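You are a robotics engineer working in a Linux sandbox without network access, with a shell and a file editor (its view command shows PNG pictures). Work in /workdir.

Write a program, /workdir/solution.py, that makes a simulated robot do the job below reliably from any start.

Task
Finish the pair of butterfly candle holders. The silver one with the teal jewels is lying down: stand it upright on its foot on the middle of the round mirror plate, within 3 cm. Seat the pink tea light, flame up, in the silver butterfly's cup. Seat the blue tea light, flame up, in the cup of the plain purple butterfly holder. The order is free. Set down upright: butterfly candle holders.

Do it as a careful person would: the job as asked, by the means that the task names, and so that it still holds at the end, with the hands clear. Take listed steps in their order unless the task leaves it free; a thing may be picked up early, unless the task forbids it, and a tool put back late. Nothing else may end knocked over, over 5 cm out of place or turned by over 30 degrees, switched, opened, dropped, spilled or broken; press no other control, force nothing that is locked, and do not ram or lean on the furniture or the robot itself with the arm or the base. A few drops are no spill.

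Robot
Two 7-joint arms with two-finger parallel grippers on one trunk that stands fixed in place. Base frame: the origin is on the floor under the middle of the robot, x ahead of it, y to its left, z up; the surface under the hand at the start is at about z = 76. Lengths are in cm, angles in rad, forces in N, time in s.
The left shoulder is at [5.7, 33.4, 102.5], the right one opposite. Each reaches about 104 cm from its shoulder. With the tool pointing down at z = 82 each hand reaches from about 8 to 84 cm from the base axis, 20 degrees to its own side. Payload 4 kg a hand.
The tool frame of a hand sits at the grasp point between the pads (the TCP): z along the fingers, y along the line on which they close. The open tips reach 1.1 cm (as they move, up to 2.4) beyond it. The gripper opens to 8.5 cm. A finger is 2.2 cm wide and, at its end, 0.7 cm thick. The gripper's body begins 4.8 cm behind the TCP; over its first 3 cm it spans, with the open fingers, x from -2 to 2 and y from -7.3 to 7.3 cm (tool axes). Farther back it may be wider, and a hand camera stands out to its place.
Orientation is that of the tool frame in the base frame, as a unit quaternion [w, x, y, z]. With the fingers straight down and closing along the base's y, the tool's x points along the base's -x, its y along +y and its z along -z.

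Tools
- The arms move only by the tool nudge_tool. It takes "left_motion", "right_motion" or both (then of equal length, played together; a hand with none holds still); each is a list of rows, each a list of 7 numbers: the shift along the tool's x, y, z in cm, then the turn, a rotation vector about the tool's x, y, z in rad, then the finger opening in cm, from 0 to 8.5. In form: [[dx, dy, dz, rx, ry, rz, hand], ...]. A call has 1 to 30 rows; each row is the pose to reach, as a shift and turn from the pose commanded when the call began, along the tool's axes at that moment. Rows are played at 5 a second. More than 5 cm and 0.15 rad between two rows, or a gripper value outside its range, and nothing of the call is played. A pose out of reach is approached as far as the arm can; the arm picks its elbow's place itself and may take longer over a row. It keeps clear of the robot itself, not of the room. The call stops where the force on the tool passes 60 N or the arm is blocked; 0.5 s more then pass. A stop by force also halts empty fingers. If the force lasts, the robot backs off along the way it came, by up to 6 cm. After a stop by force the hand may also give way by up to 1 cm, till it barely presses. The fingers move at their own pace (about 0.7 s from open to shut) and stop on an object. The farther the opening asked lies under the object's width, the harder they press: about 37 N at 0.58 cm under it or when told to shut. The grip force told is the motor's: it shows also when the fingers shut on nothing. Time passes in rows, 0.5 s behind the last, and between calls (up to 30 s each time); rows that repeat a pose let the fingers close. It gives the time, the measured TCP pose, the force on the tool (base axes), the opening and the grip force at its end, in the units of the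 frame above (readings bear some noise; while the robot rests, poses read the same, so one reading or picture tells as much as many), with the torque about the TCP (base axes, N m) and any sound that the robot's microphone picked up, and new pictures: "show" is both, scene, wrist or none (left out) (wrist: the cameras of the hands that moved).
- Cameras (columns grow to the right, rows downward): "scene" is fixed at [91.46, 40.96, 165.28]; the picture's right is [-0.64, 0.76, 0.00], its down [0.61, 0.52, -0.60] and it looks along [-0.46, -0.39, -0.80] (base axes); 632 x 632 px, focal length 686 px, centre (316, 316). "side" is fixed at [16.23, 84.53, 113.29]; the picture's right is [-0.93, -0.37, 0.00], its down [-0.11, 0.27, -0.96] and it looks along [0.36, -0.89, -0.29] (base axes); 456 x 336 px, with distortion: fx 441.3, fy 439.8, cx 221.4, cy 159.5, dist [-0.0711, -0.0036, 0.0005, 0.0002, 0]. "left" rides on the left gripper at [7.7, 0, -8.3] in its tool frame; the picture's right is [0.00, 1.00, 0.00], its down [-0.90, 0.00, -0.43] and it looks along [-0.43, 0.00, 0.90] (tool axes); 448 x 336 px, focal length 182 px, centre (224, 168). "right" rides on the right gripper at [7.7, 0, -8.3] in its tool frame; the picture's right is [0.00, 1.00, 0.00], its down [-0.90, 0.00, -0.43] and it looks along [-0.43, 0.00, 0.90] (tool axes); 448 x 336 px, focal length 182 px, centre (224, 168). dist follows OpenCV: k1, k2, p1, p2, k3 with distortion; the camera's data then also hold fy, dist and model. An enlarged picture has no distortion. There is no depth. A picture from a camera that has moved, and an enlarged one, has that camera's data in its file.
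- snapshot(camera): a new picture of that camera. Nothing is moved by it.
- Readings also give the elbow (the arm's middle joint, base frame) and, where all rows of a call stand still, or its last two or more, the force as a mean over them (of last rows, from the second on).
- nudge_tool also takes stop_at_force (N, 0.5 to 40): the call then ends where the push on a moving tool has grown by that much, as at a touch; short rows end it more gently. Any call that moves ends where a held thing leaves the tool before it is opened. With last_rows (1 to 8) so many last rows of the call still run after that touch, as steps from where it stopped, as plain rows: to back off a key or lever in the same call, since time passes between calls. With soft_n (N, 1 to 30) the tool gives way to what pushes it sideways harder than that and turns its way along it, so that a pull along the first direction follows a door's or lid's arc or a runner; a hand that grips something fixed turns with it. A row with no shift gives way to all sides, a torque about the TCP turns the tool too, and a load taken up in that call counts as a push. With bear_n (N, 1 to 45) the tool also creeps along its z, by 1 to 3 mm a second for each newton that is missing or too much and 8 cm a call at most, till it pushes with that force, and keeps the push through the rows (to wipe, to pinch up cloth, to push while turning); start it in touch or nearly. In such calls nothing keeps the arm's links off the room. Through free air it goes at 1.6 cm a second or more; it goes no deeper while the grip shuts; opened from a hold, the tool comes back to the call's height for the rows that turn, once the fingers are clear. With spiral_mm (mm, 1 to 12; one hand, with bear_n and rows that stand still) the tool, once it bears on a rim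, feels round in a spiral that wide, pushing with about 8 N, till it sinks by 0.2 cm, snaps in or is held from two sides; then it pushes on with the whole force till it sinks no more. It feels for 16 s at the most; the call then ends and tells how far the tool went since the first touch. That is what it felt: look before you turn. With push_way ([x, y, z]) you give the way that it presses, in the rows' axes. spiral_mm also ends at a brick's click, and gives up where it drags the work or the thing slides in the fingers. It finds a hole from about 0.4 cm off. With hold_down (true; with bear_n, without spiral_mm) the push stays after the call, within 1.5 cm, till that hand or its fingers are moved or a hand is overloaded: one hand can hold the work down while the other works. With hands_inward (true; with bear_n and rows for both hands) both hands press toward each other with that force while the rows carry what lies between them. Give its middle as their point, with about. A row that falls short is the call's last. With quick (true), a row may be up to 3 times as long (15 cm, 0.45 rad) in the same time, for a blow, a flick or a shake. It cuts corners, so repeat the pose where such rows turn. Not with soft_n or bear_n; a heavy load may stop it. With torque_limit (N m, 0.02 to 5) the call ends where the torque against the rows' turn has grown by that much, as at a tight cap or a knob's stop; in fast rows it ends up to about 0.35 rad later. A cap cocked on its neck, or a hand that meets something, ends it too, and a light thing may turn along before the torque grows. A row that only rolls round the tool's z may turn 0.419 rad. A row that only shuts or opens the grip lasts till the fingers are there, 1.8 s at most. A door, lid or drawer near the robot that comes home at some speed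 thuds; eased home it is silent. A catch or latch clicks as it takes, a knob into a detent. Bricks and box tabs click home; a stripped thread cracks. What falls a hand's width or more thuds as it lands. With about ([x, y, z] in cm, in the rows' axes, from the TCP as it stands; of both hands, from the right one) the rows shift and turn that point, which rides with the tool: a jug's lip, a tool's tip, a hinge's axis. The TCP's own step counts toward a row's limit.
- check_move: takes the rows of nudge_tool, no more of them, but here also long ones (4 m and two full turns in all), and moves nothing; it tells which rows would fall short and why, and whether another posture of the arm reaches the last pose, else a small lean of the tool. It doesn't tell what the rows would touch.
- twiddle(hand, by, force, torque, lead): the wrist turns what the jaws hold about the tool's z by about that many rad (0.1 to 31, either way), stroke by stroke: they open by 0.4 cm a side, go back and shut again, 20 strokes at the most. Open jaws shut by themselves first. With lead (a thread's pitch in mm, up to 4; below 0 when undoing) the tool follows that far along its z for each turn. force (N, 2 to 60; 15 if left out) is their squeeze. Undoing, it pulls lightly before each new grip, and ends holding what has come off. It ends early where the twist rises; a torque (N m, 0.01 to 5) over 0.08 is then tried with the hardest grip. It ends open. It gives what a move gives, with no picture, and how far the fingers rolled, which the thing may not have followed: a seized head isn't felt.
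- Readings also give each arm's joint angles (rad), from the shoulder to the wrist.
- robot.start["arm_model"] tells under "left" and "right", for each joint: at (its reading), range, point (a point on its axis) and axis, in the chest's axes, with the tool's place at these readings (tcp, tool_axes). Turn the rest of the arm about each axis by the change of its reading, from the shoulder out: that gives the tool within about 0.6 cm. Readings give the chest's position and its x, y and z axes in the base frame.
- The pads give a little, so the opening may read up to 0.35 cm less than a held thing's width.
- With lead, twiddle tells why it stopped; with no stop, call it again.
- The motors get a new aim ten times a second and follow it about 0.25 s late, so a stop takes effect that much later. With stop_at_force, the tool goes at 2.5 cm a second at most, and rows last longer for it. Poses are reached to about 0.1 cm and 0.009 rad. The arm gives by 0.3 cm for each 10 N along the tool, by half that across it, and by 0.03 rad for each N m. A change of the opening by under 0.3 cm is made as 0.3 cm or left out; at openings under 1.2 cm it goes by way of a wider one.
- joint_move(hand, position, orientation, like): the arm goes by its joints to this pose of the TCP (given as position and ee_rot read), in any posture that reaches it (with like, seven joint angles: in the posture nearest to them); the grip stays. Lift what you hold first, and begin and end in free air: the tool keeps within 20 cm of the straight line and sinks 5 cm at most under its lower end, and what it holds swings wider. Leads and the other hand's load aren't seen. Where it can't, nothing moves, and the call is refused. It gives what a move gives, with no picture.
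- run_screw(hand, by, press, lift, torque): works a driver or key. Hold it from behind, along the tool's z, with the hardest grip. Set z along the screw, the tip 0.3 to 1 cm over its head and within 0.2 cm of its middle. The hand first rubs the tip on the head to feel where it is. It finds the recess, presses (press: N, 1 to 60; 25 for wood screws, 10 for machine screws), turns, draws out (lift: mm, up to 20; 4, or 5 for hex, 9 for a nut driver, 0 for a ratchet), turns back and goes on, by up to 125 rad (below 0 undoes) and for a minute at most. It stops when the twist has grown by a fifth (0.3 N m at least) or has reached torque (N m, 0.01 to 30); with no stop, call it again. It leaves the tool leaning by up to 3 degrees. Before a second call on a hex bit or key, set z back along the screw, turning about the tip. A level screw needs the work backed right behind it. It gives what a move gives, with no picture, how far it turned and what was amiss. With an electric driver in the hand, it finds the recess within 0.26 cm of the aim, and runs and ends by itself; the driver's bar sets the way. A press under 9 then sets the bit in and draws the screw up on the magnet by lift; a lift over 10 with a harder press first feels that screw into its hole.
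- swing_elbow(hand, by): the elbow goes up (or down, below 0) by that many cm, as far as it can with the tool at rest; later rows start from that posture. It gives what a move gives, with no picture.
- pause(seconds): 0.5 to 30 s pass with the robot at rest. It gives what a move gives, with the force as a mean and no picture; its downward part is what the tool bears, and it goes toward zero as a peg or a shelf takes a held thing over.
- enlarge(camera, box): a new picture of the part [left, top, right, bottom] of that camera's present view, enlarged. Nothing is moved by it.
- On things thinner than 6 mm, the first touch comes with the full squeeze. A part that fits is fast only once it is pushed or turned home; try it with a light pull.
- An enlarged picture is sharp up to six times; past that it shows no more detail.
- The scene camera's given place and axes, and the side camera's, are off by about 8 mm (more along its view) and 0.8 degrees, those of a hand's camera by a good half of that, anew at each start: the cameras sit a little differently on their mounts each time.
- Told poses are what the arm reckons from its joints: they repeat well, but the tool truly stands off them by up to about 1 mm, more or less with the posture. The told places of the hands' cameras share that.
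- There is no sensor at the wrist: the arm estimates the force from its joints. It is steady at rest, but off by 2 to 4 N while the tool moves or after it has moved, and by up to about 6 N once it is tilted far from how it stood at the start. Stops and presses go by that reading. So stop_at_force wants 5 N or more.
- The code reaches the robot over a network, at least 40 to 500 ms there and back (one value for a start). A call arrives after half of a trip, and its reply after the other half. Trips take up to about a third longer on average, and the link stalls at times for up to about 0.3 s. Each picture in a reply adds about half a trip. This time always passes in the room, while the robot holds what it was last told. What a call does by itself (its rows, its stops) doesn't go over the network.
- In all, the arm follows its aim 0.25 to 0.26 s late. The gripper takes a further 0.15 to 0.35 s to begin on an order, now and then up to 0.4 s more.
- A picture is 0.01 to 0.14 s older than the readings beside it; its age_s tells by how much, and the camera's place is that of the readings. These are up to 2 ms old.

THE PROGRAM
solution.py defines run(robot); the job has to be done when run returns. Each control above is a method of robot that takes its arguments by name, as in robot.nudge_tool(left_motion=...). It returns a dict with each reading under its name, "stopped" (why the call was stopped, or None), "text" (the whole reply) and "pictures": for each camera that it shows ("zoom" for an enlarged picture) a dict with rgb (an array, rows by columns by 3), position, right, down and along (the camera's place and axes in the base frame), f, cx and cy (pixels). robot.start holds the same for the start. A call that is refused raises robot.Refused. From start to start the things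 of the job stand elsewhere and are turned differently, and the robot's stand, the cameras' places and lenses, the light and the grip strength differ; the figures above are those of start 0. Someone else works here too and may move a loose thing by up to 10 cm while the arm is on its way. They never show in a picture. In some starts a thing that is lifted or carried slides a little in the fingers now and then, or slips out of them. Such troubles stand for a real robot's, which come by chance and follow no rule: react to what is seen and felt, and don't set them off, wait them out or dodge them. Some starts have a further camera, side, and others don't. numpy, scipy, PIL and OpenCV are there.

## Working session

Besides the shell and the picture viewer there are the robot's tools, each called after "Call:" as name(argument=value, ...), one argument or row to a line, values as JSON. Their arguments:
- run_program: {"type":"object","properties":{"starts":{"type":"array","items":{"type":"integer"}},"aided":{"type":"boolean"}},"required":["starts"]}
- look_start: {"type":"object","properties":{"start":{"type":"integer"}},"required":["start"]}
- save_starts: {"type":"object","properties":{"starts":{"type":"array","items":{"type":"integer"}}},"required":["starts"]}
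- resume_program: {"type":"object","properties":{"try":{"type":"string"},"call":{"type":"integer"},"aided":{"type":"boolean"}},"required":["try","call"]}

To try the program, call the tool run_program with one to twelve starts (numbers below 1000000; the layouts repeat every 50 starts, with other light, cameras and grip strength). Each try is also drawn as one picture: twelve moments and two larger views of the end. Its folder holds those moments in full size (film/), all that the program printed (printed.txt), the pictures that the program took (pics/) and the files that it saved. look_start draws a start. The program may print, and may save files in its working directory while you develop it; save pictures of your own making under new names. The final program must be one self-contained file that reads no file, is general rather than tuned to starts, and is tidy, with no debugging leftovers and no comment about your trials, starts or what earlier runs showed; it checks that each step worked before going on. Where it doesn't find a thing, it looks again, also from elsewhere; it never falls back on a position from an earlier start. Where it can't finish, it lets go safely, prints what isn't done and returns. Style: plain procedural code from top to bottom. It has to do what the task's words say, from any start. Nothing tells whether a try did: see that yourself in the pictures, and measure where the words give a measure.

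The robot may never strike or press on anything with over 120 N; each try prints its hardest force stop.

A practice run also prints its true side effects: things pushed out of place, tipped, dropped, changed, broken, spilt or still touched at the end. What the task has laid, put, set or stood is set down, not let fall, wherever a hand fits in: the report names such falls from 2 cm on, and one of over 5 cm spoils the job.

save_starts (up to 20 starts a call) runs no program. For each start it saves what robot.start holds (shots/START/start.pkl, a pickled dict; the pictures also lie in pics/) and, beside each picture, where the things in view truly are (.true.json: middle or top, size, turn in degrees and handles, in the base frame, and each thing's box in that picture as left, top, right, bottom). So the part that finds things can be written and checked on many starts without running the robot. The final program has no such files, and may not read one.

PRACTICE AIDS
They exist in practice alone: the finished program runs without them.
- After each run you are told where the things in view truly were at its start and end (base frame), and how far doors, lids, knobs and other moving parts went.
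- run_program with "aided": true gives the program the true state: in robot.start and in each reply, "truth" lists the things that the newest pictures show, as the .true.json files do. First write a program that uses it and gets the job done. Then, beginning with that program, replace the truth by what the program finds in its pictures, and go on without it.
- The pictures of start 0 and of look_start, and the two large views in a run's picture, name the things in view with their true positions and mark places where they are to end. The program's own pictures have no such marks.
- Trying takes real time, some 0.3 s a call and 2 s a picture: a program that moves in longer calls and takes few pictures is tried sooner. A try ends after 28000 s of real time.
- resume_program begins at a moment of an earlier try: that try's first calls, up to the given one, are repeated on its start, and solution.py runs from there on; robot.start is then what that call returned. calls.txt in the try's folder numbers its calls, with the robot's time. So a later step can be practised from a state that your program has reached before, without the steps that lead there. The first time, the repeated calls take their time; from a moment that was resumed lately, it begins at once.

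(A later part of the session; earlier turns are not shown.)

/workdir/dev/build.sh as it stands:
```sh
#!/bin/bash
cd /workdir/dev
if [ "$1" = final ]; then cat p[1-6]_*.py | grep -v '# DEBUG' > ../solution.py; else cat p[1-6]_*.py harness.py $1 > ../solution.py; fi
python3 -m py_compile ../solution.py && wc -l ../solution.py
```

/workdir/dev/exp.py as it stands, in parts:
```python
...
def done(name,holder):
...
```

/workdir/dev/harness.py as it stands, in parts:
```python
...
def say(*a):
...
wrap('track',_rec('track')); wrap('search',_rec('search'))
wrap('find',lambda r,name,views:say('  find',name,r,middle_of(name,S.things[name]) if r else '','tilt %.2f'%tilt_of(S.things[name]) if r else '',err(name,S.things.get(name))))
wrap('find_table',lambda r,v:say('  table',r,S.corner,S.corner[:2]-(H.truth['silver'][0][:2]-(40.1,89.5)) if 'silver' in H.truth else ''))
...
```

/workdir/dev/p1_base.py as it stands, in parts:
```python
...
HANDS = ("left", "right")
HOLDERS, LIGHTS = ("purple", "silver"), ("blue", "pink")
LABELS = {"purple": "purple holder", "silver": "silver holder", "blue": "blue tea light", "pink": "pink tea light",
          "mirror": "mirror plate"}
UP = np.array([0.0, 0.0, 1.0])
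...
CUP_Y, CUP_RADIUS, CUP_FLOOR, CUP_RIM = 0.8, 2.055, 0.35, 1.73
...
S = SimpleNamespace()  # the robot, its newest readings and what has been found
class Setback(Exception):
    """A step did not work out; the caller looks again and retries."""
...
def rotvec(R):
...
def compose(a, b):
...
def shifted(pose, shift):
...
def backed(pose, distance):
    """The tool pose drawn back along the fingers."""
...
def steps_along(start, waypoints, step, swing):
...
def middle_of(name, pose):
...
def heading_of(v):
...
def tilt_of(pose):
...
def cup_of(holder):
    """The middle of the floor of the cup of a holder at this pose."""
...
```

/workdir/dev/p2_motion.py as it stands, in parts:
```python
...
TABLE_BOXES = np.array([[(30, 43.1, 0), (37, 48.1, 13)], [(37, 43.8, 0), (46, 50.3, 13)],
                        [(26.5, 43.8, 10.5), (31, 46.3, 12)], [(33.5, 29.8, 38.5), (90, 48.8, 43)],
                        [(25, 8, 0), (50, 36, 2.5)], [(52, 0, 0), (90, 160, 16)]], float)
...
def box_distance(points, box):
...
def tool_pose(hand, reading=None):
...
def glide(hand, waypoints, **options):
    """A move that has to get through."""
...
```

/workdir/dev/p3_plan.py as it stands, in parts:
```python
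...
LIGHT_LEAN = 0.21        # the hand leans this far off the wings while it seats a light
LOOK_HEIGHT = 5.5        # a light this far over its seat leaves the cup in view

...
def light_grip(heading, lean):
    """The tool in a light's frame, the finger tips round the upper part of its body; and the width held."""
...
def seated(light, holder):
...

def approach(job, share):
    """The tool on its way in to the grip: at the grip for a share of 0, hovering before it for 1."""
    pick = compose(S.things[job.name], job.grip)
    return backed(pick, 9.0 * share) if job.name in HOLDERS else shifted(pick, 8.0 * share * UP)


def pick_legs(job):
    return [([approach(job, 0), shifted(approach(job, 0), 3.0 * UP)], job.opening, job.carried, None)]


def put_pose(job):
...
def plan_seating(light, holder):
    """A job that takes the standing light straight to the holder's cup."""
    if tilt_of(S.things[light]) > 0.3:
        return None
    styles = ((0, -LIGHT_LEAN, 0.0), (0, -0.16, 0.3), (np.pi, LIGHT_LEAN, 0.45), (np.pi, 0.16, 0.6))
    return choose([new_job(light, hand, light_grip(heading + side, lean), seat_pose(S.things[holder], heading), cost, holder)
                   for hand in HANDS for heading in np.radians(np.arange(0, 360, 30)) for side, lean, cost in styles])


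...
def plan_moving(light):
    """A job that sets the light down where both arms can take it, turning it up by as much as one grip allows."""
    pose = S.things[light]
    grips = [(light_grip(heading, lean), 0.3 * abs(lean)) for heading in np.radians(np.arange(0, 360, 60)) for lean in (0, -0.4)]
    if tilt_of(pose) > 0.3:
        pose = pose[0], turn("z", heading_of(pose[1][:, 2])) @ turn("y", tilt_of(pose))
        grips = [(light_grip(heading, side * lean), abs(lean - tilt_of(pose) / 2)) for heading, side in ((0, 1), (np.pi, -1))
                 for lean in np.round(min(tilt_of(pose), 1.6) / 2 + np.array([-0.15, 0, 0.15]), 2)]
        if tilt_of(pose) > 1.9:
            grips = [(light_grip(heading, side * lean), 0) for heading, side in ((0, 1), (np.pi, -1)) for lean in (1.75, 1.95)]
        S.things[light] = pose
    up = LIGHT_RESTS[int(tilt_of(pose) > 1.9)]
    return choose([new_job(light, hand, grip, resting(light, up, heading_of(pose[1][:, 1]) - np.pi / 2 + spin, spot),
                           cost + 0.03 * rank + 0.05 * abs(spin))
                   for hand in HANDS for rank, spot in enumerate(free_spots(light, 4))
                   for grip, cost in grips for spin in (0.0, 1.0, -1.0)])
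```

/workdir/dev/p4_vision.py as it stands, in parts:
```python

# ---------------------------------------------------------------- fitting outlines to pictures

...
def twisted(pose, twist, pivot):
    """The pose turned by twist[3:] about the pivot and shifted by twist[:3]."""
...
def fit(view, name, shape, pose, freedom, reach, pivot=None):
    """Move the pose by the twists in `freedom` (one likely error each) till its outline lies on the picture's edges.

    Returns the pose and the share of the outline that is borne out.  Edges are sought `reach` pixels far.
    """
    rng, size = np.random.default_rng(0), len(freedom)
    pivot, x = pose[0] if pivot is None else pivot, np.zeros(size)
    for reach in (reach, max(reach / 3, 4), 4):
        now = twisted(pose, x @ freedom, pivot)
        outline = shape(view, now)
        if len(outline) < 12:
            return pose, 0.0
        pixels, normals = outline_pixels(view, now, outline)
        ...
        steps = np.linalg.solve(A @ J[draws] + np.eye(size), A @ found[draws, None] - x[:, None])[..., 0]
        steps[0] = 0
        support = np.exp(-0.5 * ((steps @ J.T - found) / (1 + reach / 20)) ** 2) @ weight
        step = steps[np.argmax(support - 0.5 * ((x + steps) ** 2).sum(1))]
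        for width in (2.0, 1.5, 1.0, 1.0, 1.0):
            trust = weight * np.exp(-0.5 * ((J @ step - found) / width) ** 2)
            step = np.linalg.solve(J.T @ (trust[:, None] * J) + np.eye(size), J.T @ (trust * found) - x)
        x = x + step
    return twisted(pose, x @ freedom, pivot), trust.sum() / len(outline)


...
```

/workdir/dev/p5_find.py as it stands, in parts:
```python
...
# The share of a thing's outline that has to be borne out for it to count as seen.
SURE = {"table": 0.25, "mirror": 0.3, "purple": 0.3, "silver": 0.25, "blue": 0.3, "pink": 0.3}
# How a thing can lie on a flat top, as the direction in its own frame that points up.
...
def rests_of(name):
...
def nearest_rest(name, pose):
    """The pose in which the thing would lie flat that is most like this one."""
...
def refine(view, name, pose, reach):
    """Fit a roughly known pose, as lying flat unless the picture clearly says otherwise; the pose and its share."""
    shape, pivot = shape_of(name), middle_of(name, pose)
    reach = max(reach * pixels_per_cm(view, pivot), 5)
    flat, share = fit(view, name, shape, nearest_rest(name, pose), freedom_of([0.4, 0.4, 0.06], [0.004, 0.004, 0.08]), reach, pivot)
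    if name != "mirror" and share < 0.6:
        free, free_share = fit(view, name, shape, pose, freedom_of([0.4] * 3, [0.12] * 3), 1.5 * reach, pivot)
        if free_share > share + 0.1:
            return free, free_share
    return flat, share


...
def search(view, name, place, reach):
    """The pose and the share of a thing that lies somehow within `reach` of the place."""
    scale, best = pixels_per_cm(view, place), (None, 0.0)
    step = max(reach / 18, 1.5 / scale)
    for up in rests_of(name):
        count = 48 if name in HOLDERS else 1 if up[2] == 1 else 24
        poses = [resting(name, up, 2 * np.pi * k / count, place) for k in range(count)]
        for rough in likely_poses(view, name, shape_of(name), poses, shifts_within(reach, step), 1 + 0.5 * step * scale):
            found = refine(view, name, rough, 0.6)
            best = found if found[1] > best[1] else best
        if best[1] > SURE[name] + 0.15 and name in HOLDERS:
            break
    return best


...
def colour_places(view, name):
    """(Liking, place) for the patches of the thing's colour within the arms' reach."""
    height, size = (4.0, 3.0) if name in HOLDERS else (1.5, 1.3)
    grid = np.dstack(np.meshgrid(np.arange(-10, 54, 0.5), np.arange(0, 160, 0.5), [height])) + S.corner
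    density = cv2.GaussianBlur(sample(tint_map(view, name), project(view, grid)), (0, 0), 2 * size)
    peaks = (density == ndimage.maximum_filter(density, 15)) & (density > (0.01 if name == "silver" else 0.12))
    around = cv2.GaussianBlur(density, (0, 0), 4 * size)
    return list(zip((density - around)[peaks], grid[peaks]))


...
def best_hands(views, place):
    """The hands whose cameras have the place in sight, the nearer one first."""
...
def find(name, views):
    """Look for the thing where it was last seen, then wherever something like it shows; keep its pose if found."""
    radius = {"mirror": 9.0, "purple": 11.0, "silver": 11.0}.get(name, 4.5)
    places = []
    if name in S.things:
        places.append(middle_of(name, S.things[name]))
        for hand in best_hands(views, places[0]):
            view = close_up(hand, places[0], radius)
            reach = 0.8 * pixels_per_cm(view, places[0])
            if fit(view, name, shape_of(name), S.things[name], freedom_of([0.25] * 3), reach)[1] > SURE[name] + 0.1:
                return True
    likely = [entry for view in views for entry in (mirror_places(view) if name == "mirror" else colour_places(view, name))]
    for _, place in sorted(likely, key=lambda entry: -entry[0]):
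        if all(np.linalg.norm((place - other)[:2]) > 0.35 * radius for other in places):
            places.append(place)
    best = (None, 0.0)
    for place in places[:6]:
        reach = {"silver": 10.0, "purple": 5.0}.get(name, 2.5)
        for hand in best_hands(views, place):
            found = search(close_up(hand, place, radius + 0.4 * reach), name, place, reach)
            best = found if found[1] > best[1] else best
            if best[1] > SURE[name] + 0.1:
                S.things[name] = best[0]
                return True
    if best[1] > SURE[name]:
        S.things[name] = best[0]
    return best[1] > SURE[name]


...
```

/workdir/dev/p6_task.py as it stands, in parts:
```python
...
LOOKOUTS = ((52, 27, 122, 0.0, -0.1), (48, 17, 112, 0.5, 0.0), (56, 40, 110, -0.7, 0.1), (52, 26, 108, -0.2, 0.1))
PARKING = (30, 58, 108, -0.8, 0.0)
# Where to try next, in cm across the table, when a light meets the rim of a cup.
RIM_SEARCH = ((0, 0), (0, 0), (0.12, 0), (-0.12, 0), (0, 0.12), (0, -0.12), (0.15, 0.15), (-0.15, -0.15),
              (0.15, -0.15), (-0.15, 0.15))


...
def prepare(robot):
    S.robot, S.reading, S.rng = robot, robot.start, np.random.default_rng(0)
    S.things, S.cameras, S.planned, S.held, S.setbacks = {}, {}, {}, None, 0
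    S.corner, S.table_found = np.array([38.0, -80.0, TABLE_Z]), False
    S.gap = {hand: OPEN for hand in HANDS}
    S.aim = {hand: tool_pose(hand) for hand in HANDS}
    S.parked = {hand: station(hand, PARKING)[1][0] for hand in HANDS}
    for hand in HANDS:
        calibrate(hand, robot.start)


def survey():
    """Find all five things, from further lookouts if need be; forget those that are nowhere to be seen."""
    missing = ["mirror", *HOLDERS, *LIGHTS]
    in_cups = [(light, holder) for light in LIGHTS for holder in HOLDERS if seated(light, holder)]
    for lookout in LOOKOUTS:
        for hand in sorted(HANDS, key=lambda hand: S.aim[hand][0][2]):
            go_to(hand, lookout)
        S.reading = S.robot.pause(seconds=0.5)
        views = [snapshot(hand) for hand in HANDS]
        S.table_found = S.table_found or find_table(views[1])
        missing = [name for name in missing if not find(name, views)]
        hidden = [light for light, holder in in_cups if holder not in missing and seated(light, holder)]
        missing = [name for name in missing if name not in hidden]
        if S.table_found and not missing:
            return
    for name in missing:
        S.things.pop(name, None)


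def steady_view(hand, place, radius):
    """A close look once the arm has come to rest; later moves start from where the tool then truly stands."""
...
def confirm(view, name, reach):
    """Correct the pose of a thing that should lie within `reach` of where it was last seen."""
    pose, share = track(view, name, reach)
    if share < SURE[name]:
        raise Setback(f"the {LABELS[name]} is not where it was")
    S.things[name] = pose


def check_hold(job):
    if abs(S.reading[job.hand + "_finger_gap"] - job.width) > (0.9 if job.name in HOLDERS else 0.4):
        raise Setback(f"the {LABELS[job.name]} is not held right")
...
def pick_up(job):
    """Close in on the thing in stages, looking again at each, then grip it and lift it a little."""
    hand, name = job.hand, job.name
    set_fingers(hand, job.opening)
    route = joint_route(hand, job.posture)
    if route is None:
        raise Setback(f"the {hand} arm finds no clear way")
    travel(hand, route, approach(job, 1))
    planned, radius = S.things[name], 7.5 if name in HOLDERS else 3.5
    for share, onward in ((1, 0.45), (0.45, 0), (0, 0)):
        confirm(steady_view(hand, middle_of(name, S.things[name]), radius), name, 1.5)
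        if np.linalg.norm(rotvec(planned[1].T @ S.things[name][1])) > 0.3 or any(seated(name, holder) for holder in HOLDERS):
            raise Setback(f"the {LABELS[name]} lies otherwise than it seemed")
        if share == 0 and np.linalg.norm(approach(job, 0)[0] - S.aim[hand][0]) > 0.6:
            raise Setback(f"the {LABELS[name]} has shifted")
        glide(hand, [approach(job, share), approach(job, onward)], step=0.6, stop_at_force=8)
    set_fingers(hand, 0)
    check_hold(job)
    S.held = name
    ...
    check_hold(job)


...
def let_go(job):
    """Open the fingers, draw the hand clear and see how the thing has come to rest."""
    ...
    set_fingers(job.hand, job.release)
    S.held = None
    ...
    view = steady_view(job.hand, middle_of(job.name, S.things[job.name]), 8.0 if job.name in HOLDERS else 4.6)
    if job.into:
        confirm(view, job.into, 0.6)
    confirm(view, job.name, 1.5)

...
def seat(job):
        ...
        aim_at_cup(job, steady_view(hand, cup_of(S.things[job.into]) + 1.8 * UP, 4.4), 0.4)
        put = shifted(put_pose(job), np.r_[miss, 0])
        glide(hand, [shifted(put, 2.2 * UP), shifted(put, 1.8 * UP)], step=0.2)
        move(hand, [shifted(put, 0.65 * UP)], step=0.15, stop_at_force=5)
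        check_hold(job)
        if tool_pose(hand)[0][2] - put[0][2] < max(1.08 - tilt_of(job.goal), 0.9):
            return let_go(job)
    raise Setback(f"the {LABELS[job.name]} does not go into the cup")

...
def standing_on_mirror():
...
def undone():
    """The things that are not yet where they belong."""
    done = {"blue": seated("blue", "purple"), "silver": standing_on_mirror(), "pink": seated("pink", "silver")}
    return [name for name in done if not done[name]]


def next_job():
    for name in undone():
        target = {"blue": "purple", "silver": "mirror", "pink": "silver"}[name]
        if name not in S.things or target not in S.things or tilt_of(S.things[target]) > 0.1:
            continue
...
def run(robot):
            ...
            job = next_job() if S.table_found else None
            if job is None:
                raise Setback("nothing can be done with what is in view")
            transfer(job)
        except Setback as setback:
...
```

View /workdir/dev/a.png

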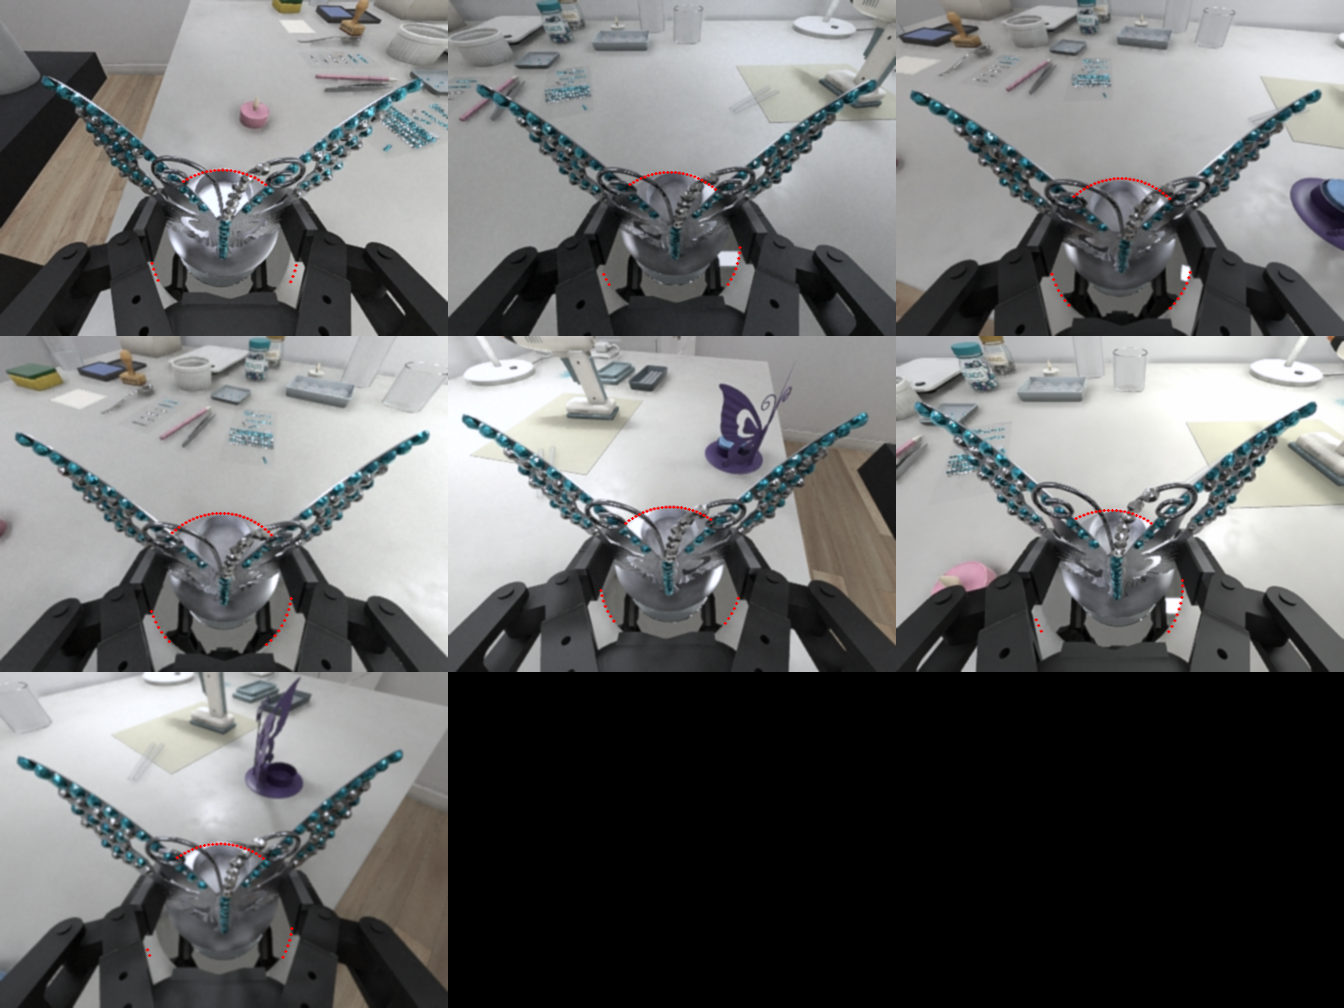

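```bash
cd /workdir/dev && cat > ed.py <<'E'
def sub(p,*pairs):
    s=open(p).read()
    for a,b in zip(pairs[::2],pairs[1::2]):
        assert s.count(a)==1,(p,s.count(a),a[:70])
        s=s.replace(a,b)
    open(p,'w').write(s)
E
python3 - <<'E'
from ed import sub
sub('p4_vision.py',
'''    return twisted(pose, x @ freedom, pivot), trust.sum() / len(outline)
''','''    borne, tinted = np.bincount(row, trust, len(outline)), outline[:, 9] > 0
    return twisted(pose, x @ freedom, pivot), min(borne.mean(), 2 * (borne[tinted].sum() + 1) / (tinted.sum() + 2))
''',
'''    Returns the pose and the share of the outline that is borne out.  Edges are sought `reach` pixels far.
''','''    Edges are sought `reach` pixels far.  Returns the pose and the share of the outline that is borne out,
    which is low unless the thing's colour is there too.
''')
sub('p5_find.py',
'"silver": 0.25, "blue"','"silver": 0.3, "blue"',
'''        if free_share > share + 0.1:
''','''        if free_share > share + 0.1 and tilt_of(free) < 2.6:
''',
'''    for up in rests_of(name):
        count''','''    for rank, up in enumerate(rests_of(name)):
        unusual = 0.08 * (rank > (name == "silver"))
        count''',
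'''            found = refine(view, name, rough, 0.6)
            best = found if found[1] > best[1] else best
        if best[1] > SURE[name] + 0.15 and name in HOLDERS:
''','''            pose, share = refine(view, name, rough, 0.6)
            best = (pose, share - unusual) if share - unusual > best[1] else best
        if best[1] > SURE[name] + 0.15:
''',
'''    around = cv2.GaussianBlur(density, (0, 0), 4 * size)
''','''    peaks &= np.min([box_distance(grid - height * UP, S.corner + box) for box in TABLE_BOXES[:-1]], axis=0) > 0
    around = cv2.GaussianBlur(density, (0, 0), 4 * size)
''',
'''        for hand in best_hands(views, places[0]):
''','''        for hand in best_hands(views, places[0]) if name not in S.doubted else ():
''')
sub('p3_plan.py',
'''def approach(job, share):
    """The tool on its way in to the grip: at the grip for a share of 0, hovering before it for 1."""
    pick = compose(S.things[job.name], job.grip)
''','''def cup_under(light):
    """The holder on or in whose cup the light is, if there is one."""
    return next((holder for holder in HOLDERS if light in LIGHTS and holder in S.things and tilt_of(S.things[holder]) < 0.2
                 and np.linalg.norm((middle_of(light, S.things[light]) - cup_of(S.things[holder]))[:2]) < CUP_RADIUS), None)


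def grip_frame(name):
    """The pose by which a thing is gripped: a light that is nearly upright counts as upright, and as clear of a cup's rim."""
    pose = S.things[name]
    if name in HOLDERS or tilt_of(pose) > TOPPLED:
        return pose
    origin, rest = middle_of(name, pose) - middle_of(name, (np.zeros(3), np.eye(3))), nearest_rest(name, pose)[0]
    if cup_under(name):
        origin[2] = max(origin[2], S.things[cup_under(name)][0][2] + CUP_RIM - 0.45)
    elif origin[2] < rest[2] + 0.3:
        origin[2] = rest[2]
    return origin, np.eye(3)


def approach(job, share):
    """The tool on its way in to the grip: at the grip for a share of 0, hovering before it for 1."""
    pick = compose(grip_frame(job.name), job.grip)
''',
'''job.opening, job.carried, None)]
''','''job.opening, job.carried + [cup_under(job.name)], None)]
''',
'''LOOK_HEIGHT = 5.5 ''','''TOPPLED = 0.7            # a light tilted by more than this does not come back upright
LOOK_HEIGHT = 5.5 ''',
'''    if job.into:
        ends = [''','''    if job.into and np.linalg.norm((start[0] - hover[0])[:2]) < CUP_RADIUS + 0.5:
        return [(0.0, [([hover], job.width, job.carried + [job.into], load)])]
    if job.into:
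        ends = [''',
'''    """A job that takes the standing light straight to the holder's cup."""
    if tilt_of(S.things[light]) > 0.3:
        return None
    styles = ((0, -LIGHT_LEAN, 0.0), (0, -0.16, 0.3), (np.pi, LIGHT_LEAN, 0.45), (np.pi, 0.16, 0.6))
''','''    """A job that takes the standing light, from the table or from the rim of a cup, straight to the holder's cup."""
    if tilt_of(S.things[light]) > TOPPLED:
        return None
    headings = np.radians(np.arange(0, 360, 30))
    styles = ((0, -LIGHT_LEAN, 0.0), (0, -0.16, 0.3), (np.pi, LIGHT_LEAN, 0.45), (np.pi, 0.16, 0.6))
    if cup_under(light):
        headings = [heading_of(S.things[cup_under(light)][1][:, 1])]
        styles = ((0, -0.3, 0.0), (0, -LIGHT_LEAN, 0.3), (np.pi, 0.3, 0.45), (np.pi, LIGHT_LEAN, 0.6))
''',
'''for hand in HANDS for heading in np.radians(np.arange(0, 360, 30)) for side, lean, cost in styles])''','''for hand in HANDS for heading in headings for side, lean, cost in styles])''',
'''    pose = S.things[light]
    grips = [(light_grip(heading, lean), 0.3 * abs(lean)) for heading in np.radians(np.arange(0, 360, 60)) for lean in (0, -0.4)]
    if tilt_of(pose) > 0.3:
''','''    pose = grip_frame(light)
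    grips = [(light_grip(heading, lean), 0.3 * abs(lean)) for heading in np.radians(np.arange(0, 360, 60)) for lean in (0, -0.4)]
    if tilt_of(pose) > TOPPLED:
''')
sub('p6_task.py',
'''# Where to try next, in cm across the table, when a light meets the rim of a cup.
RIM_SEARCH = ((0, 0), (0, 0), (0.12, 0), (-0.12, 0), (0, 0.12), (0, -0.12), (0.15, 0.15), (-0.15, -0.15),
              (0.15, -0.15), (-0.15, 0.15))
''','''# Where to try a light over its cup, one after the other, in cm along the tool's x and y.
RIM_SEARCH = ((-0.04, 0), (-0.12, 0), (0.08, 0), (-0.04, 0.14), (-0.04, -0.14), (-0.25, 0), (0.2, 0),
              (-0.2, 0.18), (-0.2, -0.18), (0.12, 0.18), (0.12, -0.18))
''',
'''    S.corner, S.table_found =''','''    S.doubted, S.seen_seated, S.lookouts = set(), set(), list(LOOKOUTS)
    S.corner, S.table_found =''',
'''    in_cups = [(light, holder) for light in LIGHTS for holder in HOLDERS if seated(light, holder)]
    for lookout in LOOKOUTS:
''','''    in_cups = [(light, PLACES[light]) for light in LIGHTS if light not in undone()]
    for lookout in S.lookouts:
''',
'''        if S.table_found and not missing:
            return
    for name in missing:
        S.things.pop(name, None)
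''','''        if S.table_found and not missing:
            break
    for name in missing:
        S.things.pop(name, None)
    S.doubted = set()
    S.seen_seated = {light for light in S.seen_seated if seated(light, PLACES[light])}
''',
'''    if share < SURE[name]:
        raise Setback(f"the {LABELS[name]} is not where it was")
    S.things[name] = pose
''','''    if share < SURE[name]:
        S.doubted.add(name)
        raise Setback(f"the {LABELS[name]} is not where it was")
    S.things[name] = pose
    if name in LIGHTS and seated(name, PLACES[name]):
        S.seen_seated.add(name)
''',
'''    planned, radius = S.things[name], 7.5 if name in HOLDERS else 3.5
    for share, onward in ((1, 0.45), (0.45, 0), (0, 0)):
        confirm(steady_view(hand, middle_of(name, S.things[name]), radius), name, 1.5)
        if np.linalg.norm(rotvec(planned[1].T @ S.things[name][1])) > 0.3 or any(seated(name, holder) for holder in HOLDERS):
''','''    planned, under = grip_frame(name), cup_under(name)
    for share, onward in ((1, 0.45), (0.45, 0), (0, 0)):
        view = steady_view(hand, middle_of(name, S.things[name]), 7.5 if name in HOLDERS else 5.0 if under else 3.5)
        if under:
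            confirm(view, under, 1.0)
        confirm(view, name, 1.5)
        if np.linalg.norm(rotvec(planned[1].T @ grip_frame(name)[1])) > 0.3 or cup_under(name) != under or seated(name, under):
''',
'''        put = shifted(put_pose(job), np.r_[miss, 0])
        glide(hand, [shifted(put, 2.2 * UP), shifted(put, 1.8 * UP)], step=0.2)
        move(hand, [shifted(put, 0.65 * UP)], step=0.15, stop_at_force=5)
        check_hold(job)
        if tool_pose(hand)[0][2] - put[0][2] < max(1.08 - tilt_of(job.goal), 0.9):
            return let_go(job)
''','''        put = shifted(put_pose(job), job.attitude[:, :2] @ miss * (1, 1, 0))
        glide(hand, [shifted(put, 2.2 * UP), shifted(put, 1.8 * UP)], step=0.2)
        for _ in range(2):
            stopped = move(hand, [shifted(put, 0.65 * UP)], step=0.15, stop_at_force=5)
            height = tool_pose(hand)[0][2] - put[0][2]
            if not stopped or not 0.85 < height < 1.2:
                break
        check_hold(job)
        if height < max(1.08 - tilt_of(job.goal), 0.9):
            return let_go(job)
''',
'''    done = {"blue": seated("blue", "purple"), "silver": standing_on_mirror(), "pink": seated("pink", "silver")}
    return [name for name in done if not done[name]]
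''','''    return [name for name, place in PLACES.items()
            if not (name in S.seen_seated and seated(name, place) if name in LIGHTS else standing_on_mirror())]
''',
'''        target = {"blue": "purple", "silver": "mirror", "pink": "silver"}[name]
''','''        target = PLACES[name]
''',
'''            if job is None:
                raise''','''            if job is None:
                S.doubted, S.lookouts = {*undone(), *map(PLACES.get, undone())}, S.lookouts[1:] + S.lookouts[:1]
                raise''')
sub('p1_base.py','''LABELS =''','''PLACES = {"blue": "purple", "silver": "mirror", "pink": "silver"}  # where each thing belongs
LABELS =''')
E
cat > x_drop.py <<'E'

# ---- practice only: let go of the held thing at a chosen moment, to rehearse the recoveries
_move2=move; _carry2=carry; _seat2=seat
D=SimpleNamespace(rng=None,done={},job=None,phase=None)
def fake_slip(hand):
    say('  INJECTED DROP',S.held,D.phase,compose(tool_pose(hand),D.job.held)[0],'tilt %.2f'%tilt_of(compose(tool_pose(hand),D.job.held)))
    D.done[S.held]=D.done.get(S.held,0)+1; D.phase=None
    _move2(hand,[S.aim[hand]]*5,min(D.job.width+1.6,8.5)); _move2(hand,[shifted(S.aim[hand],1.0*UP)]*5,min(D.job.width+1.6,8.5)); 
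    if S.held in HOLDERS: _move2(hand,[shifted(backed(S.aim[hand],5),4*UP)])
    _move2(hand,[S.aim[hand]]*5,0)
    return 'the held thing left the tool (injected)'
def move(hand,waypoints,gap=None,**k):
    if S.held and D.phase=='carry' and len(waypoints)>3:
        poses=steps_along(S.aim[hand],waypoints,1.5,0.08); n=max(1,int(len(poses)*D.share))
        return _move2(hand,poses[:n],gap,**k) or fake_slip(hand)
    return _move2(hand,waypoints,gap,**k)
def carry(job):
    if D.rng is None: D.rng=np.random.default_rng(int(abs(S.robot.start['pictures']['left']['rgb'].astype(int).sum()))%100000+SEED)
    D.job=job; D.phase=None
    if D.done.get(job.name,0)<COUNT and MODES.get(job.name):
        D.phase=D.rng.choice(MODES[job.name]); D.share=D.rng.uniform(0.05,1)
    return _carry2(job)
def seat(job):
    if D.phase in ('rim','near'):
        a=D.rng.uniform(0,2*np.pi); r=D.rng.uniform(0.2,0.9); h=D.rng.uniform(1.9,5.5); off=r*np.array([np.cos(a),np.sin(a),0])
        if D.phase=='near': off=D.rng.uniform(1.2,4.5)*S.things[job.into][1][:,1]; h=5.5
        _move2(job.hand,[shifted(put_pose(job),off+h*UP)]); say('  offset',off,h)
        raise Setback(fake_slip(job.hand))
    return _seat2(job)
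E
(cat x_drop.py; echo "SEED=0; COUNT=1; MODES={'blue':['rim','rim','near'],'pink':['rim','rim','near'],'silver':['carry']}") > x_cur.py; ./build.sh x_cur.py
cat > lv.sh <<'E'
#!/bin/bash
# brief log view
for f in /workdir/runs/$1/log.txt; do echo "== $f"; grep -E "${2:-JOB|PRINT|BAD|INJECT|NO ROUTE|SET ASIDE|BY JOINTS|False|Error|File|END|let go|offset}" $f | grep -v 'find.*True.*stale' | cut -c1-${W:-135} | awk '!s[substr($0,5)]++'; done
E
chmod +x lv.sh
```

```text
1508 ../solution.py
```

Call:
run_program(
  starts=[12,14,15,16],
  aided=true,
)

```text
start 12: the program ran to its end; ended at 635 s after 329 calls; force stops 0; side effects: none; picture: runs/014_start12/film.png
truly, at the start (base frame, cm): jewelled butterfly candle holder middle [82.9, 0.3, 77.8], turned 154.0 degrees; mirror candle plate top [53.5, -13.3, 76.3], turned 106.0 degrees; pink battery tea light middle [57.9, 24.2, 77.8], turned -65.0 degrees; tea light cup top [85.1, 4.7, 79.0], turned 154.0 degrees; blue battery tea light middle [67.2, -4.4, 77.8], turned 52.0 degrees; plain holder cup top [51.0, -46.0, 76.4], turned -150.0 degrees; mirror candle plate middle [53.5, -13.3, 76.1], turned 106.0 degrees; tweezers middle [77.7, 17.9, 76.5], turned 7.0 degrees; tweezers leg middle [77.0, 18.3, 76.4], turned to -0.0 degrees (shut 0.0, open 4.0); three-stone rhinestone strip middle [77.6, 11.6, 76.1], turned 105.0 degrees; three-stone rhinestone strip middle [77.5, 9.8, 76.1], turned 112.0 degrees; three-stone rhinestone strip middle [78.1, 11.8, 76.1], turned 108.0 degrees; three-stone rhinestone strip middle [78.1, 10.1, 76.1], turned 109.0 degrees; four-stone rhinestone strip middle [78.1, 8.0, 76.1], turned 106.0 degrees; plain butterfly candle holder middle [50.7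, -45.2, 81.4], turned -158.0 degrees; four-stone rhinestone strip middle [78.6, 8.3, 76.1], turned 107.0 degrees
truly, at the end (base frame, cm): jewelled butterfly candle holder middle [82.9, 0.3, 77.8], turned 154.0 degrees; mirror candle plate top [53.5, -13.3, 76.3], turned 106.0 degrees; pink battery tea light middle [57.9, 24.2, 77.8], turned -65.0 degrees; tea light cup top [85.1, 4.7, 79.0], turned 154.0 degrees; blue battery tea light middle [49.6, -46.5, 78.3], turned -32.0 degrees; plain holder cup top [50.2, -45.5, 76.4], turned -142.0 degrees; plain butterfly candle holder middle [49.8, -44.8, 81.4], turned -150.0 degrees; hot glue stick middle [76.9, -39.0, 87.3], turned 10.0 degrees; glue gun switch middle [78.9, -38.6, 89.3], slid to 0.0 (shut 0.0, open 0.7); hot glue stick middle [73.7, -58.0, 76.5], turned -90.0 degrees; hot glue stick middle [74.9, -58.2, 76.5], turned -90.0 degrees; glue stick tray middle [75.0, -58.0, 76.9], turned -90.0 degrees; cordless glue gun middle [82.6, -38.0, 82.5], turned 10.0 degrees; glue gun trigger middle [80.8, -38.3, 83.8], slid to -0.0 (shut 0.0, open 0.8); hot glue stick middle [76.1, -58.4, 76.5], turned -90.0 degrees; mirror candle plate middle [53.5, -13.3, 76.1], turned 106.0 degrees
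truly, parts that move: tweezers leg turns from 0 (shut) to 4 (open) degrees: -0 at the start, -0 to -0 on the way, -0 at the end; glue gun trigger slides from 0 (shut) to 8 (open) mm: -0 at the start, -0 to -0 on the way, -0 at the end; lamp arm turns from -60 (shut) to 60 (open) degrees: 0 at the start, 0 to 0 on the way, 0 at the end; glue gun switch slides from 0 (shut) to 7 (open) mm: 0 at the start, 0 to 0 on the way, 0 at the end
Setback: the right arm stopped: stopped in row 11 (right hand): the held thing left the tool; the commanded pose is now the measured one
Setback: the blue tea light is not where it was
Setback: the held thing left the tool (injected)
Setback: the blue tea light is not where it was
Setback: the blue tea light is not where it was
Setback: the right arm stopped: stopped in row 6 (right hand): the force on the tool changed by as much as was asked; the commanded pose now lies on the row's line, as far along as the tool got
Setback: the right arm stopped: stopped in row 8 (right hand): the force on the tool changed by as much as was asked; the commanded pose now lies on the row's line, as far along as the tool got
Setback: the right arm stopped: stopped in row 8 (right hand): the force on the tool changed by as much as was asked; the commanded pose now lies on the row's line, as far along as the tool got
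Setback: the right arm stopped: stopped in row 6 (right hand): the force on the tool changed by as much as was asked; the commanded pose now lies on the row's line, as far along as the tool got
Setback: the right arm stopped: stopped in row 7 (right hand): the force on the tool changed by as much as was asked; the commanded pose now lies on the row's line, as far along as the tool got
Setback: the right arm stopped: stopped in row 6 (right hand): the force on the tool changed by as much as was asked; the commanded pose now lies on the row's line, as far along as the tool got
Not done: the blue tea light is not in its place.
Not done: the silver holder is not in its place.
Not done: the pink tea light is not in its place.

start 14: the program ran to its end; ended at 657 s after 300 calls; force stops 0; side effects: none; picture: runs/014_start14/film.png
truly, at the start (base frame, cm): jewelled butterfly candle holder middle [72.9, 5.3, 77.8], turned 154.0 degrees; mirror candle plate top [47.3, 2.4, 76.3], turned -40.0 degrees; pink battery tea light middle [41.8, 25.3, 77.8], turned 179.0 degrees; tea light cup top [75.1, 9.7, 79.0], turned 154.0 degrees; blue battery tea light middle [54.1, 32.0, 77.8], turned -38.0 degrees; plain holder cup top [41.8, -31.3, 76.4], turned 97.0 degrees; hot glue stick middle [66.7, -17.3, 76.5], turned 123.0 degrees; glue gun switch middle [68.9, -33.6, 89.3], slid to 0.0 (shut 0.0, open 0.7); hot glue stick middle [67.7, -16.6, 76.5], turned 128.0 degrees; hot glue stick middle [66.9, -34.0, 87.3], turned 10.0 degrees; mirror candle plate middle [47.3, 2.4, 76.1], turned -40.0 degrees; plain butterfly candle holder middle [42.6, -31.3, 81.4], turned 89.0 degrees; tweezers leg middle [67.0, 23.3, 76.4], turned to -0.0 degrees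 (shut 0.0, open 4.0); tweezers middle [67.7, 22.9, 76.5], turned 7.0 degrees; glue gun trigger middle [70.8, -33.3, 83.8], slid to -0.0 (shut 0.0, open 0.8); seven-stone rhinestone strip middle [64.0, 34.1, 76.1], turned -86.0 degrees
truly, at the end (base frame, cm): jewelled butterfly candle holder middle [72.9, 5.3, 77.8], turned 154.0 degrees; mirror candle plate top [47.3, 2.4, 76.3], turned -40.0 degrees; pink battery tea light middle [41.8, 25.3, 77.8], turned 179.0 degrees; tea light cup top [75.1, 9.7, 79.0], turned 154.0 degrees; blue battery tea light middle [41.9, -30.7, 78.9], turned 145.0 degrees; plain holder cup top [42.1, -30.8, 76.4], turned 100.0 degrees; plain butterfly candle holder middle [42.9, -30.7, 81.4], turned 92.0 degrees; hot glue stick middle [66.9, -34.0, 87.3], turned 10.0 degrees; glue gun switch middle [68.9, -33.6, 89.3], slid to 0.0 (shut 0.0, open 0.7); glue gun trigger middle [70.8, -33.3, 83.8], slid to -0.0 (shut 0.0, open 0.8); cordless glue gun middle [72.6, -33.0, 82.5], turned 10.0 degrees; hot glue stick middle [66.7, -17.3, 76.5], turned 123.0 degrees; hot glue stick middle [67.7, -16.6, 76.5], turned 128.0 degrees; silicone glue mat middle [71.7, -29.4, 76.1], turned -88.0 degrees; hot glue stick middle [63.7, -53.0, 76.5], turned -90.0 degrees; glue stick tray middle [65.0, -53.0, 76.9], turned -90.0 degrees
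truly, parts that move: glue gun switch slides from 0 (shut) to 7 (open) mm: 0 at the start, 0 to 0 on the way, 0 at the end; tweezers leg turns from 0 (shut) to 4 (open) degrees: -0 at the start, -0 to -0 on the way, -0 at the end; glue gun trigger slides from 0 (shut) to 8 (open) mm: -0 at the start, -0 to -0 on the way, -0 at the end; lamp arm turns from -60 (shut) to 60 (open) degrees: 0 at the start, 0 to 0 on the way, 0 at the end
Setback: the held thing left the tool (injected)
Setback: the right arm stopped: stopped in row 4 (right hand): the force on the tool changed by as much as was asked; the commanded pose now lies on the row's line, as far along as the tool got
Setback: the right arm stopped: stopped in row 4 (right hand): the force on the tool changed by as much as was asked; the commanded pose now lies on the row's line, as far along as the tool got
Setback: the right arm stopped: stopped in row 4 (right hand): the force on the tool changed by as much as was asked; the commanded pose now lies on the row's line, as far along as the tool got
Setback: the right arm stopped: stopped in row 4 (right hand): the force on the tool changed by as much as was asked; the commanded pose now lies on the row's line, as far along as the tool got
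Setback: the right arm stopped: stopped in row 4 (right hand): the force on the tool changed by as much as was asked; the commanded pose now lies on the row's line, as far along as the tool got
Setback: the right arm stopped: stopped in row 11 (right hand): the force on the tool changed by as much as was asked; the commanded pose now lies on the row's line, as far along as the tool got
Setback: the blue tea light is not where it was
Setback: the right arm stopped: stopped in row 10 (right hand): the force on the tool changed by as much as was asked; the commanded pose now lies on the row's line, as far along as the tool got
Setback: the blue tea light is not where it was
Setback: the right arm stopped: stopped in row 9 (right hand): the force on the tool changed by as much as was asked; the commanded pose now lies on the row's line, as far along as the tool got
Not done: the blue tea light is not in its place.
Not done: the silver holder is not in its place.
Not done: the pink tea light is not in its place.

start 15: the program ran to its end; ended at 738 s after 398 calls; force stops 0; side effects: none; picture: runs/014_start15/film.png
truly, at the start (base frame, cm): jewelled butterfly candle holder middle [77.9, 5.3, 77.8], turned 154.0 degrees; mirror candle plate top [53.7, -2.9, 76.3], turned -105.0 degrees; pink battery tea light middle [56.5, 19.9, 77.8], turned -77.0 degrees; tea light cup top [80.1, 9.7, 79.0], turned 154.0 degrees; blue battery tea light middle [45.3, 25.6, 77.8], turned -137.0 degrees; plain holder cup top [54.1, -28.0, 76.4], turned -53.0 degrees; plain butterfly candle holder middle [53.4, -28.4, 81.4], turned -61.0 degrees; mirror candle plate middle [53.7, -2.9, 76.1], turned -105.0 degrees; tweezers leg middle [72.0, 23.3,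 76.4], turned to -0.0 degrees (shut 0.0, open 4.0); tweezers middle [72.7, 22.9, 76.5], turned 7.0 degrees; wax gem picker middle [74.0, 26.5, 76.3], turned -4.0 degrees; spare rhinestone sheet middle [74.0, 34.5, 76.0], turned -86.0 degrees; hot glue stick middle [71.9, -34.0, 87.3], turned 10.0 degrees; large rhinestone sheet middle [76.5, 15.0, 76.0], turned -73.0 degrees; hot glue stick middle [71.7, -17.3, 76.5], turned 123.0 degrees; hot glue stick middle [72.7, -16.6, 76.5], turned 128.0 degrees
truly, at the end (base frame, cm): jewelled butterfly candle holder middle [54.0, -3.0, 81.7], turned -165.0 degrees; mirror candle plate top [53.7, -2.9, 76.3], turned -105.0 degrees; pink battery tea light middle [54.3, -3.8, 78.5], turned -64.0 degrees; tea light cup top [54.2, -3.8, 76.7], turned -165.0 degrees; blue battery tea light middle [54.5, -29.0, 78.2], turned 124.0 degrees; plain holder cup top [54.6, -29.0, 76.4], turned -53.0 degrees; lamp arm middle [87.9, -41.1, 117.2], turned to 0.0 degrees (shut -60.0, open 60.0); hot glue stick middle [71.9, -34.0, 87.3], turned 10.0 degrees; plain butterfly candle holder middle [53.9, -29.4, 81.4], turned -61.0 degrees
truly, parts that move: tweezers leg turns from 0 (shut) to 4 (open) degrees: -0 at the start, -0 to -0 on the way, -0 at the end; glue gun trigger slides from 0 (shut) to 8 (open) mm: -0 at the start, -0 to -0 on the way, -0 at the end; lamp arm turns from -60 (shut) to 60 (open) degrees: 0 at the start, 0 to 0 on the way, 0 at the end; kitchen scale tare button slides from 0 (shut) to 2 (open) mm: -0 at the start, -0 to -0 on the way, -0 at the end; pink tea light switch slides from 0 (shut) to 4 (open) mm: -0 at the start, -0 to -0 on the way, -0 at the end
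Setback: the held thing left the tool (injected)
Setback: the blue tea light is not held right
Setback: the blue tea light is not held right
Setback: the blue tea light lies otherwise than it seemed
Setback: the right arm stopped: the held thing left the tool (injected)
Setback: the held thing left the tool (injected)
Setback: the pink tea light is not held right
Done: the silver holder stands on the mirror and both tea lights are seated.

start 16: the program ran to its end; ended at 629 s after 352 calls; force stops 0; side effects: none; picture: runs/014_start16/film.png
truly, at the start (base frame, cm): jewelled butterfly candle holder middle [77.9, 0.3, 77.8], turned 154.0 degrees; mirror candle plate top [47.1, 2.8, 76.3], turned -114.0 degrees; pink battery tea light middle [60.8, 20.2, 77.8], turned -33.0 degrees; tea light cup top [80.1, 4.7, 79.0], turned 154.0 degrees; blue battery tea light middle [53.5, 22.8, 77.8], turned 64.0 degrees; plain holder cup top [48.7, -46.8, 76.4], turned -122.0 degrees; hot glue stick middle [71.9, -39.0, 87.3], turned 10.0 degrees; glue gun switch middle [73.9, -38.6, 89.3], slid to 0.0 (shut 0.0, open 0.7); plain butterfly candle holder middle [48.1, -46.3, 81.4], turned -130.0 degrees; hot glue stick middle [71.7, -22.3, 76.5], turned 123.0 degrees; hot glue stick middle [72.7, -21.6, 76.5], turned 128.0 degrees; glue gun trigger middle [75.8, -38.3, 83.8], slid to -0.0 (shut 0.0, open 0.8); mirror candle plate middle [47.1, 2.8, 76.1], turned -114.0 degrees; cordless glue gun middle [77.6, -38.0, 82.5], turned 10.0 degrees; silicone glue mat middle [76.7, -34.4, 76.1], turned -88.0 degrees; tweezers leg middle [72.0, 18.3, 76.4], turned to -0.0 degrees (shut 0.0, open 4.0)
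truly, at the end (base frame, cm): jewelled butterfly candle holder middle [47.9, 3.1, 81.7], turned 27.0 degrees; mirror candle plate top [47.1, 2.8, 76.3], turned -114.0 degrees; pink battery tea light middle [47.6, 3.8, 78.5], turned -6.0 degrees; tea light cup top [47.5, 3.8, 76.7], turned 27.0 degrees; blue battery tea light middle [48.7, -46.7, 78.2], turned 153.0 degrees; plain holder cup top [48.6, -46.7, 76.4], turned -122.0 degrees; lamp arm middle [87.9, -46.1, 117.2], turned to 0.0 degrees (shut -60.0, open 60.0); glue gun switch middle [73.9, -38.6, 89.3], slid to 0.0 (shut 0.0, open 0.7); hot glue stick middle [71.9, -39.0, 87.3], turned 10.0 degrees
truly, parts that move: glue gun switch slides from 0 (shut) to 7 (open) mm: 0 at the start, 0 to 0 on the way, 0 at the end; glue gun trigger slides from 0 (shut) to 8 (open) mm: -0 at the start, -0 to -0 on the way, -0 at the end; tweezers leg turns from 0 (shut) to 4 (open) degrees: -0 at the start, -0 to -0 on the way, -0 at the end; lamp arm turns from -60 (shut) to 60 (open) degrees: 0 at the start, 0 to 0 on the way, 0 at the end
Setback: the held thing left the tool (injected)
Setback: the blue tea light is not where it was
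Setback: the blue tea light lies otherwise than it seemed
Setback: the blue tea light has slid in the fingers
Setback: the right arm stopped: the held thing left the tool (injected)
Setback: the held thing left the tool (injected)
Setback: the pink tea light lies otherwise than it seemed
Done: the silver holder stands on the mirror and both tea lights are seated.
```

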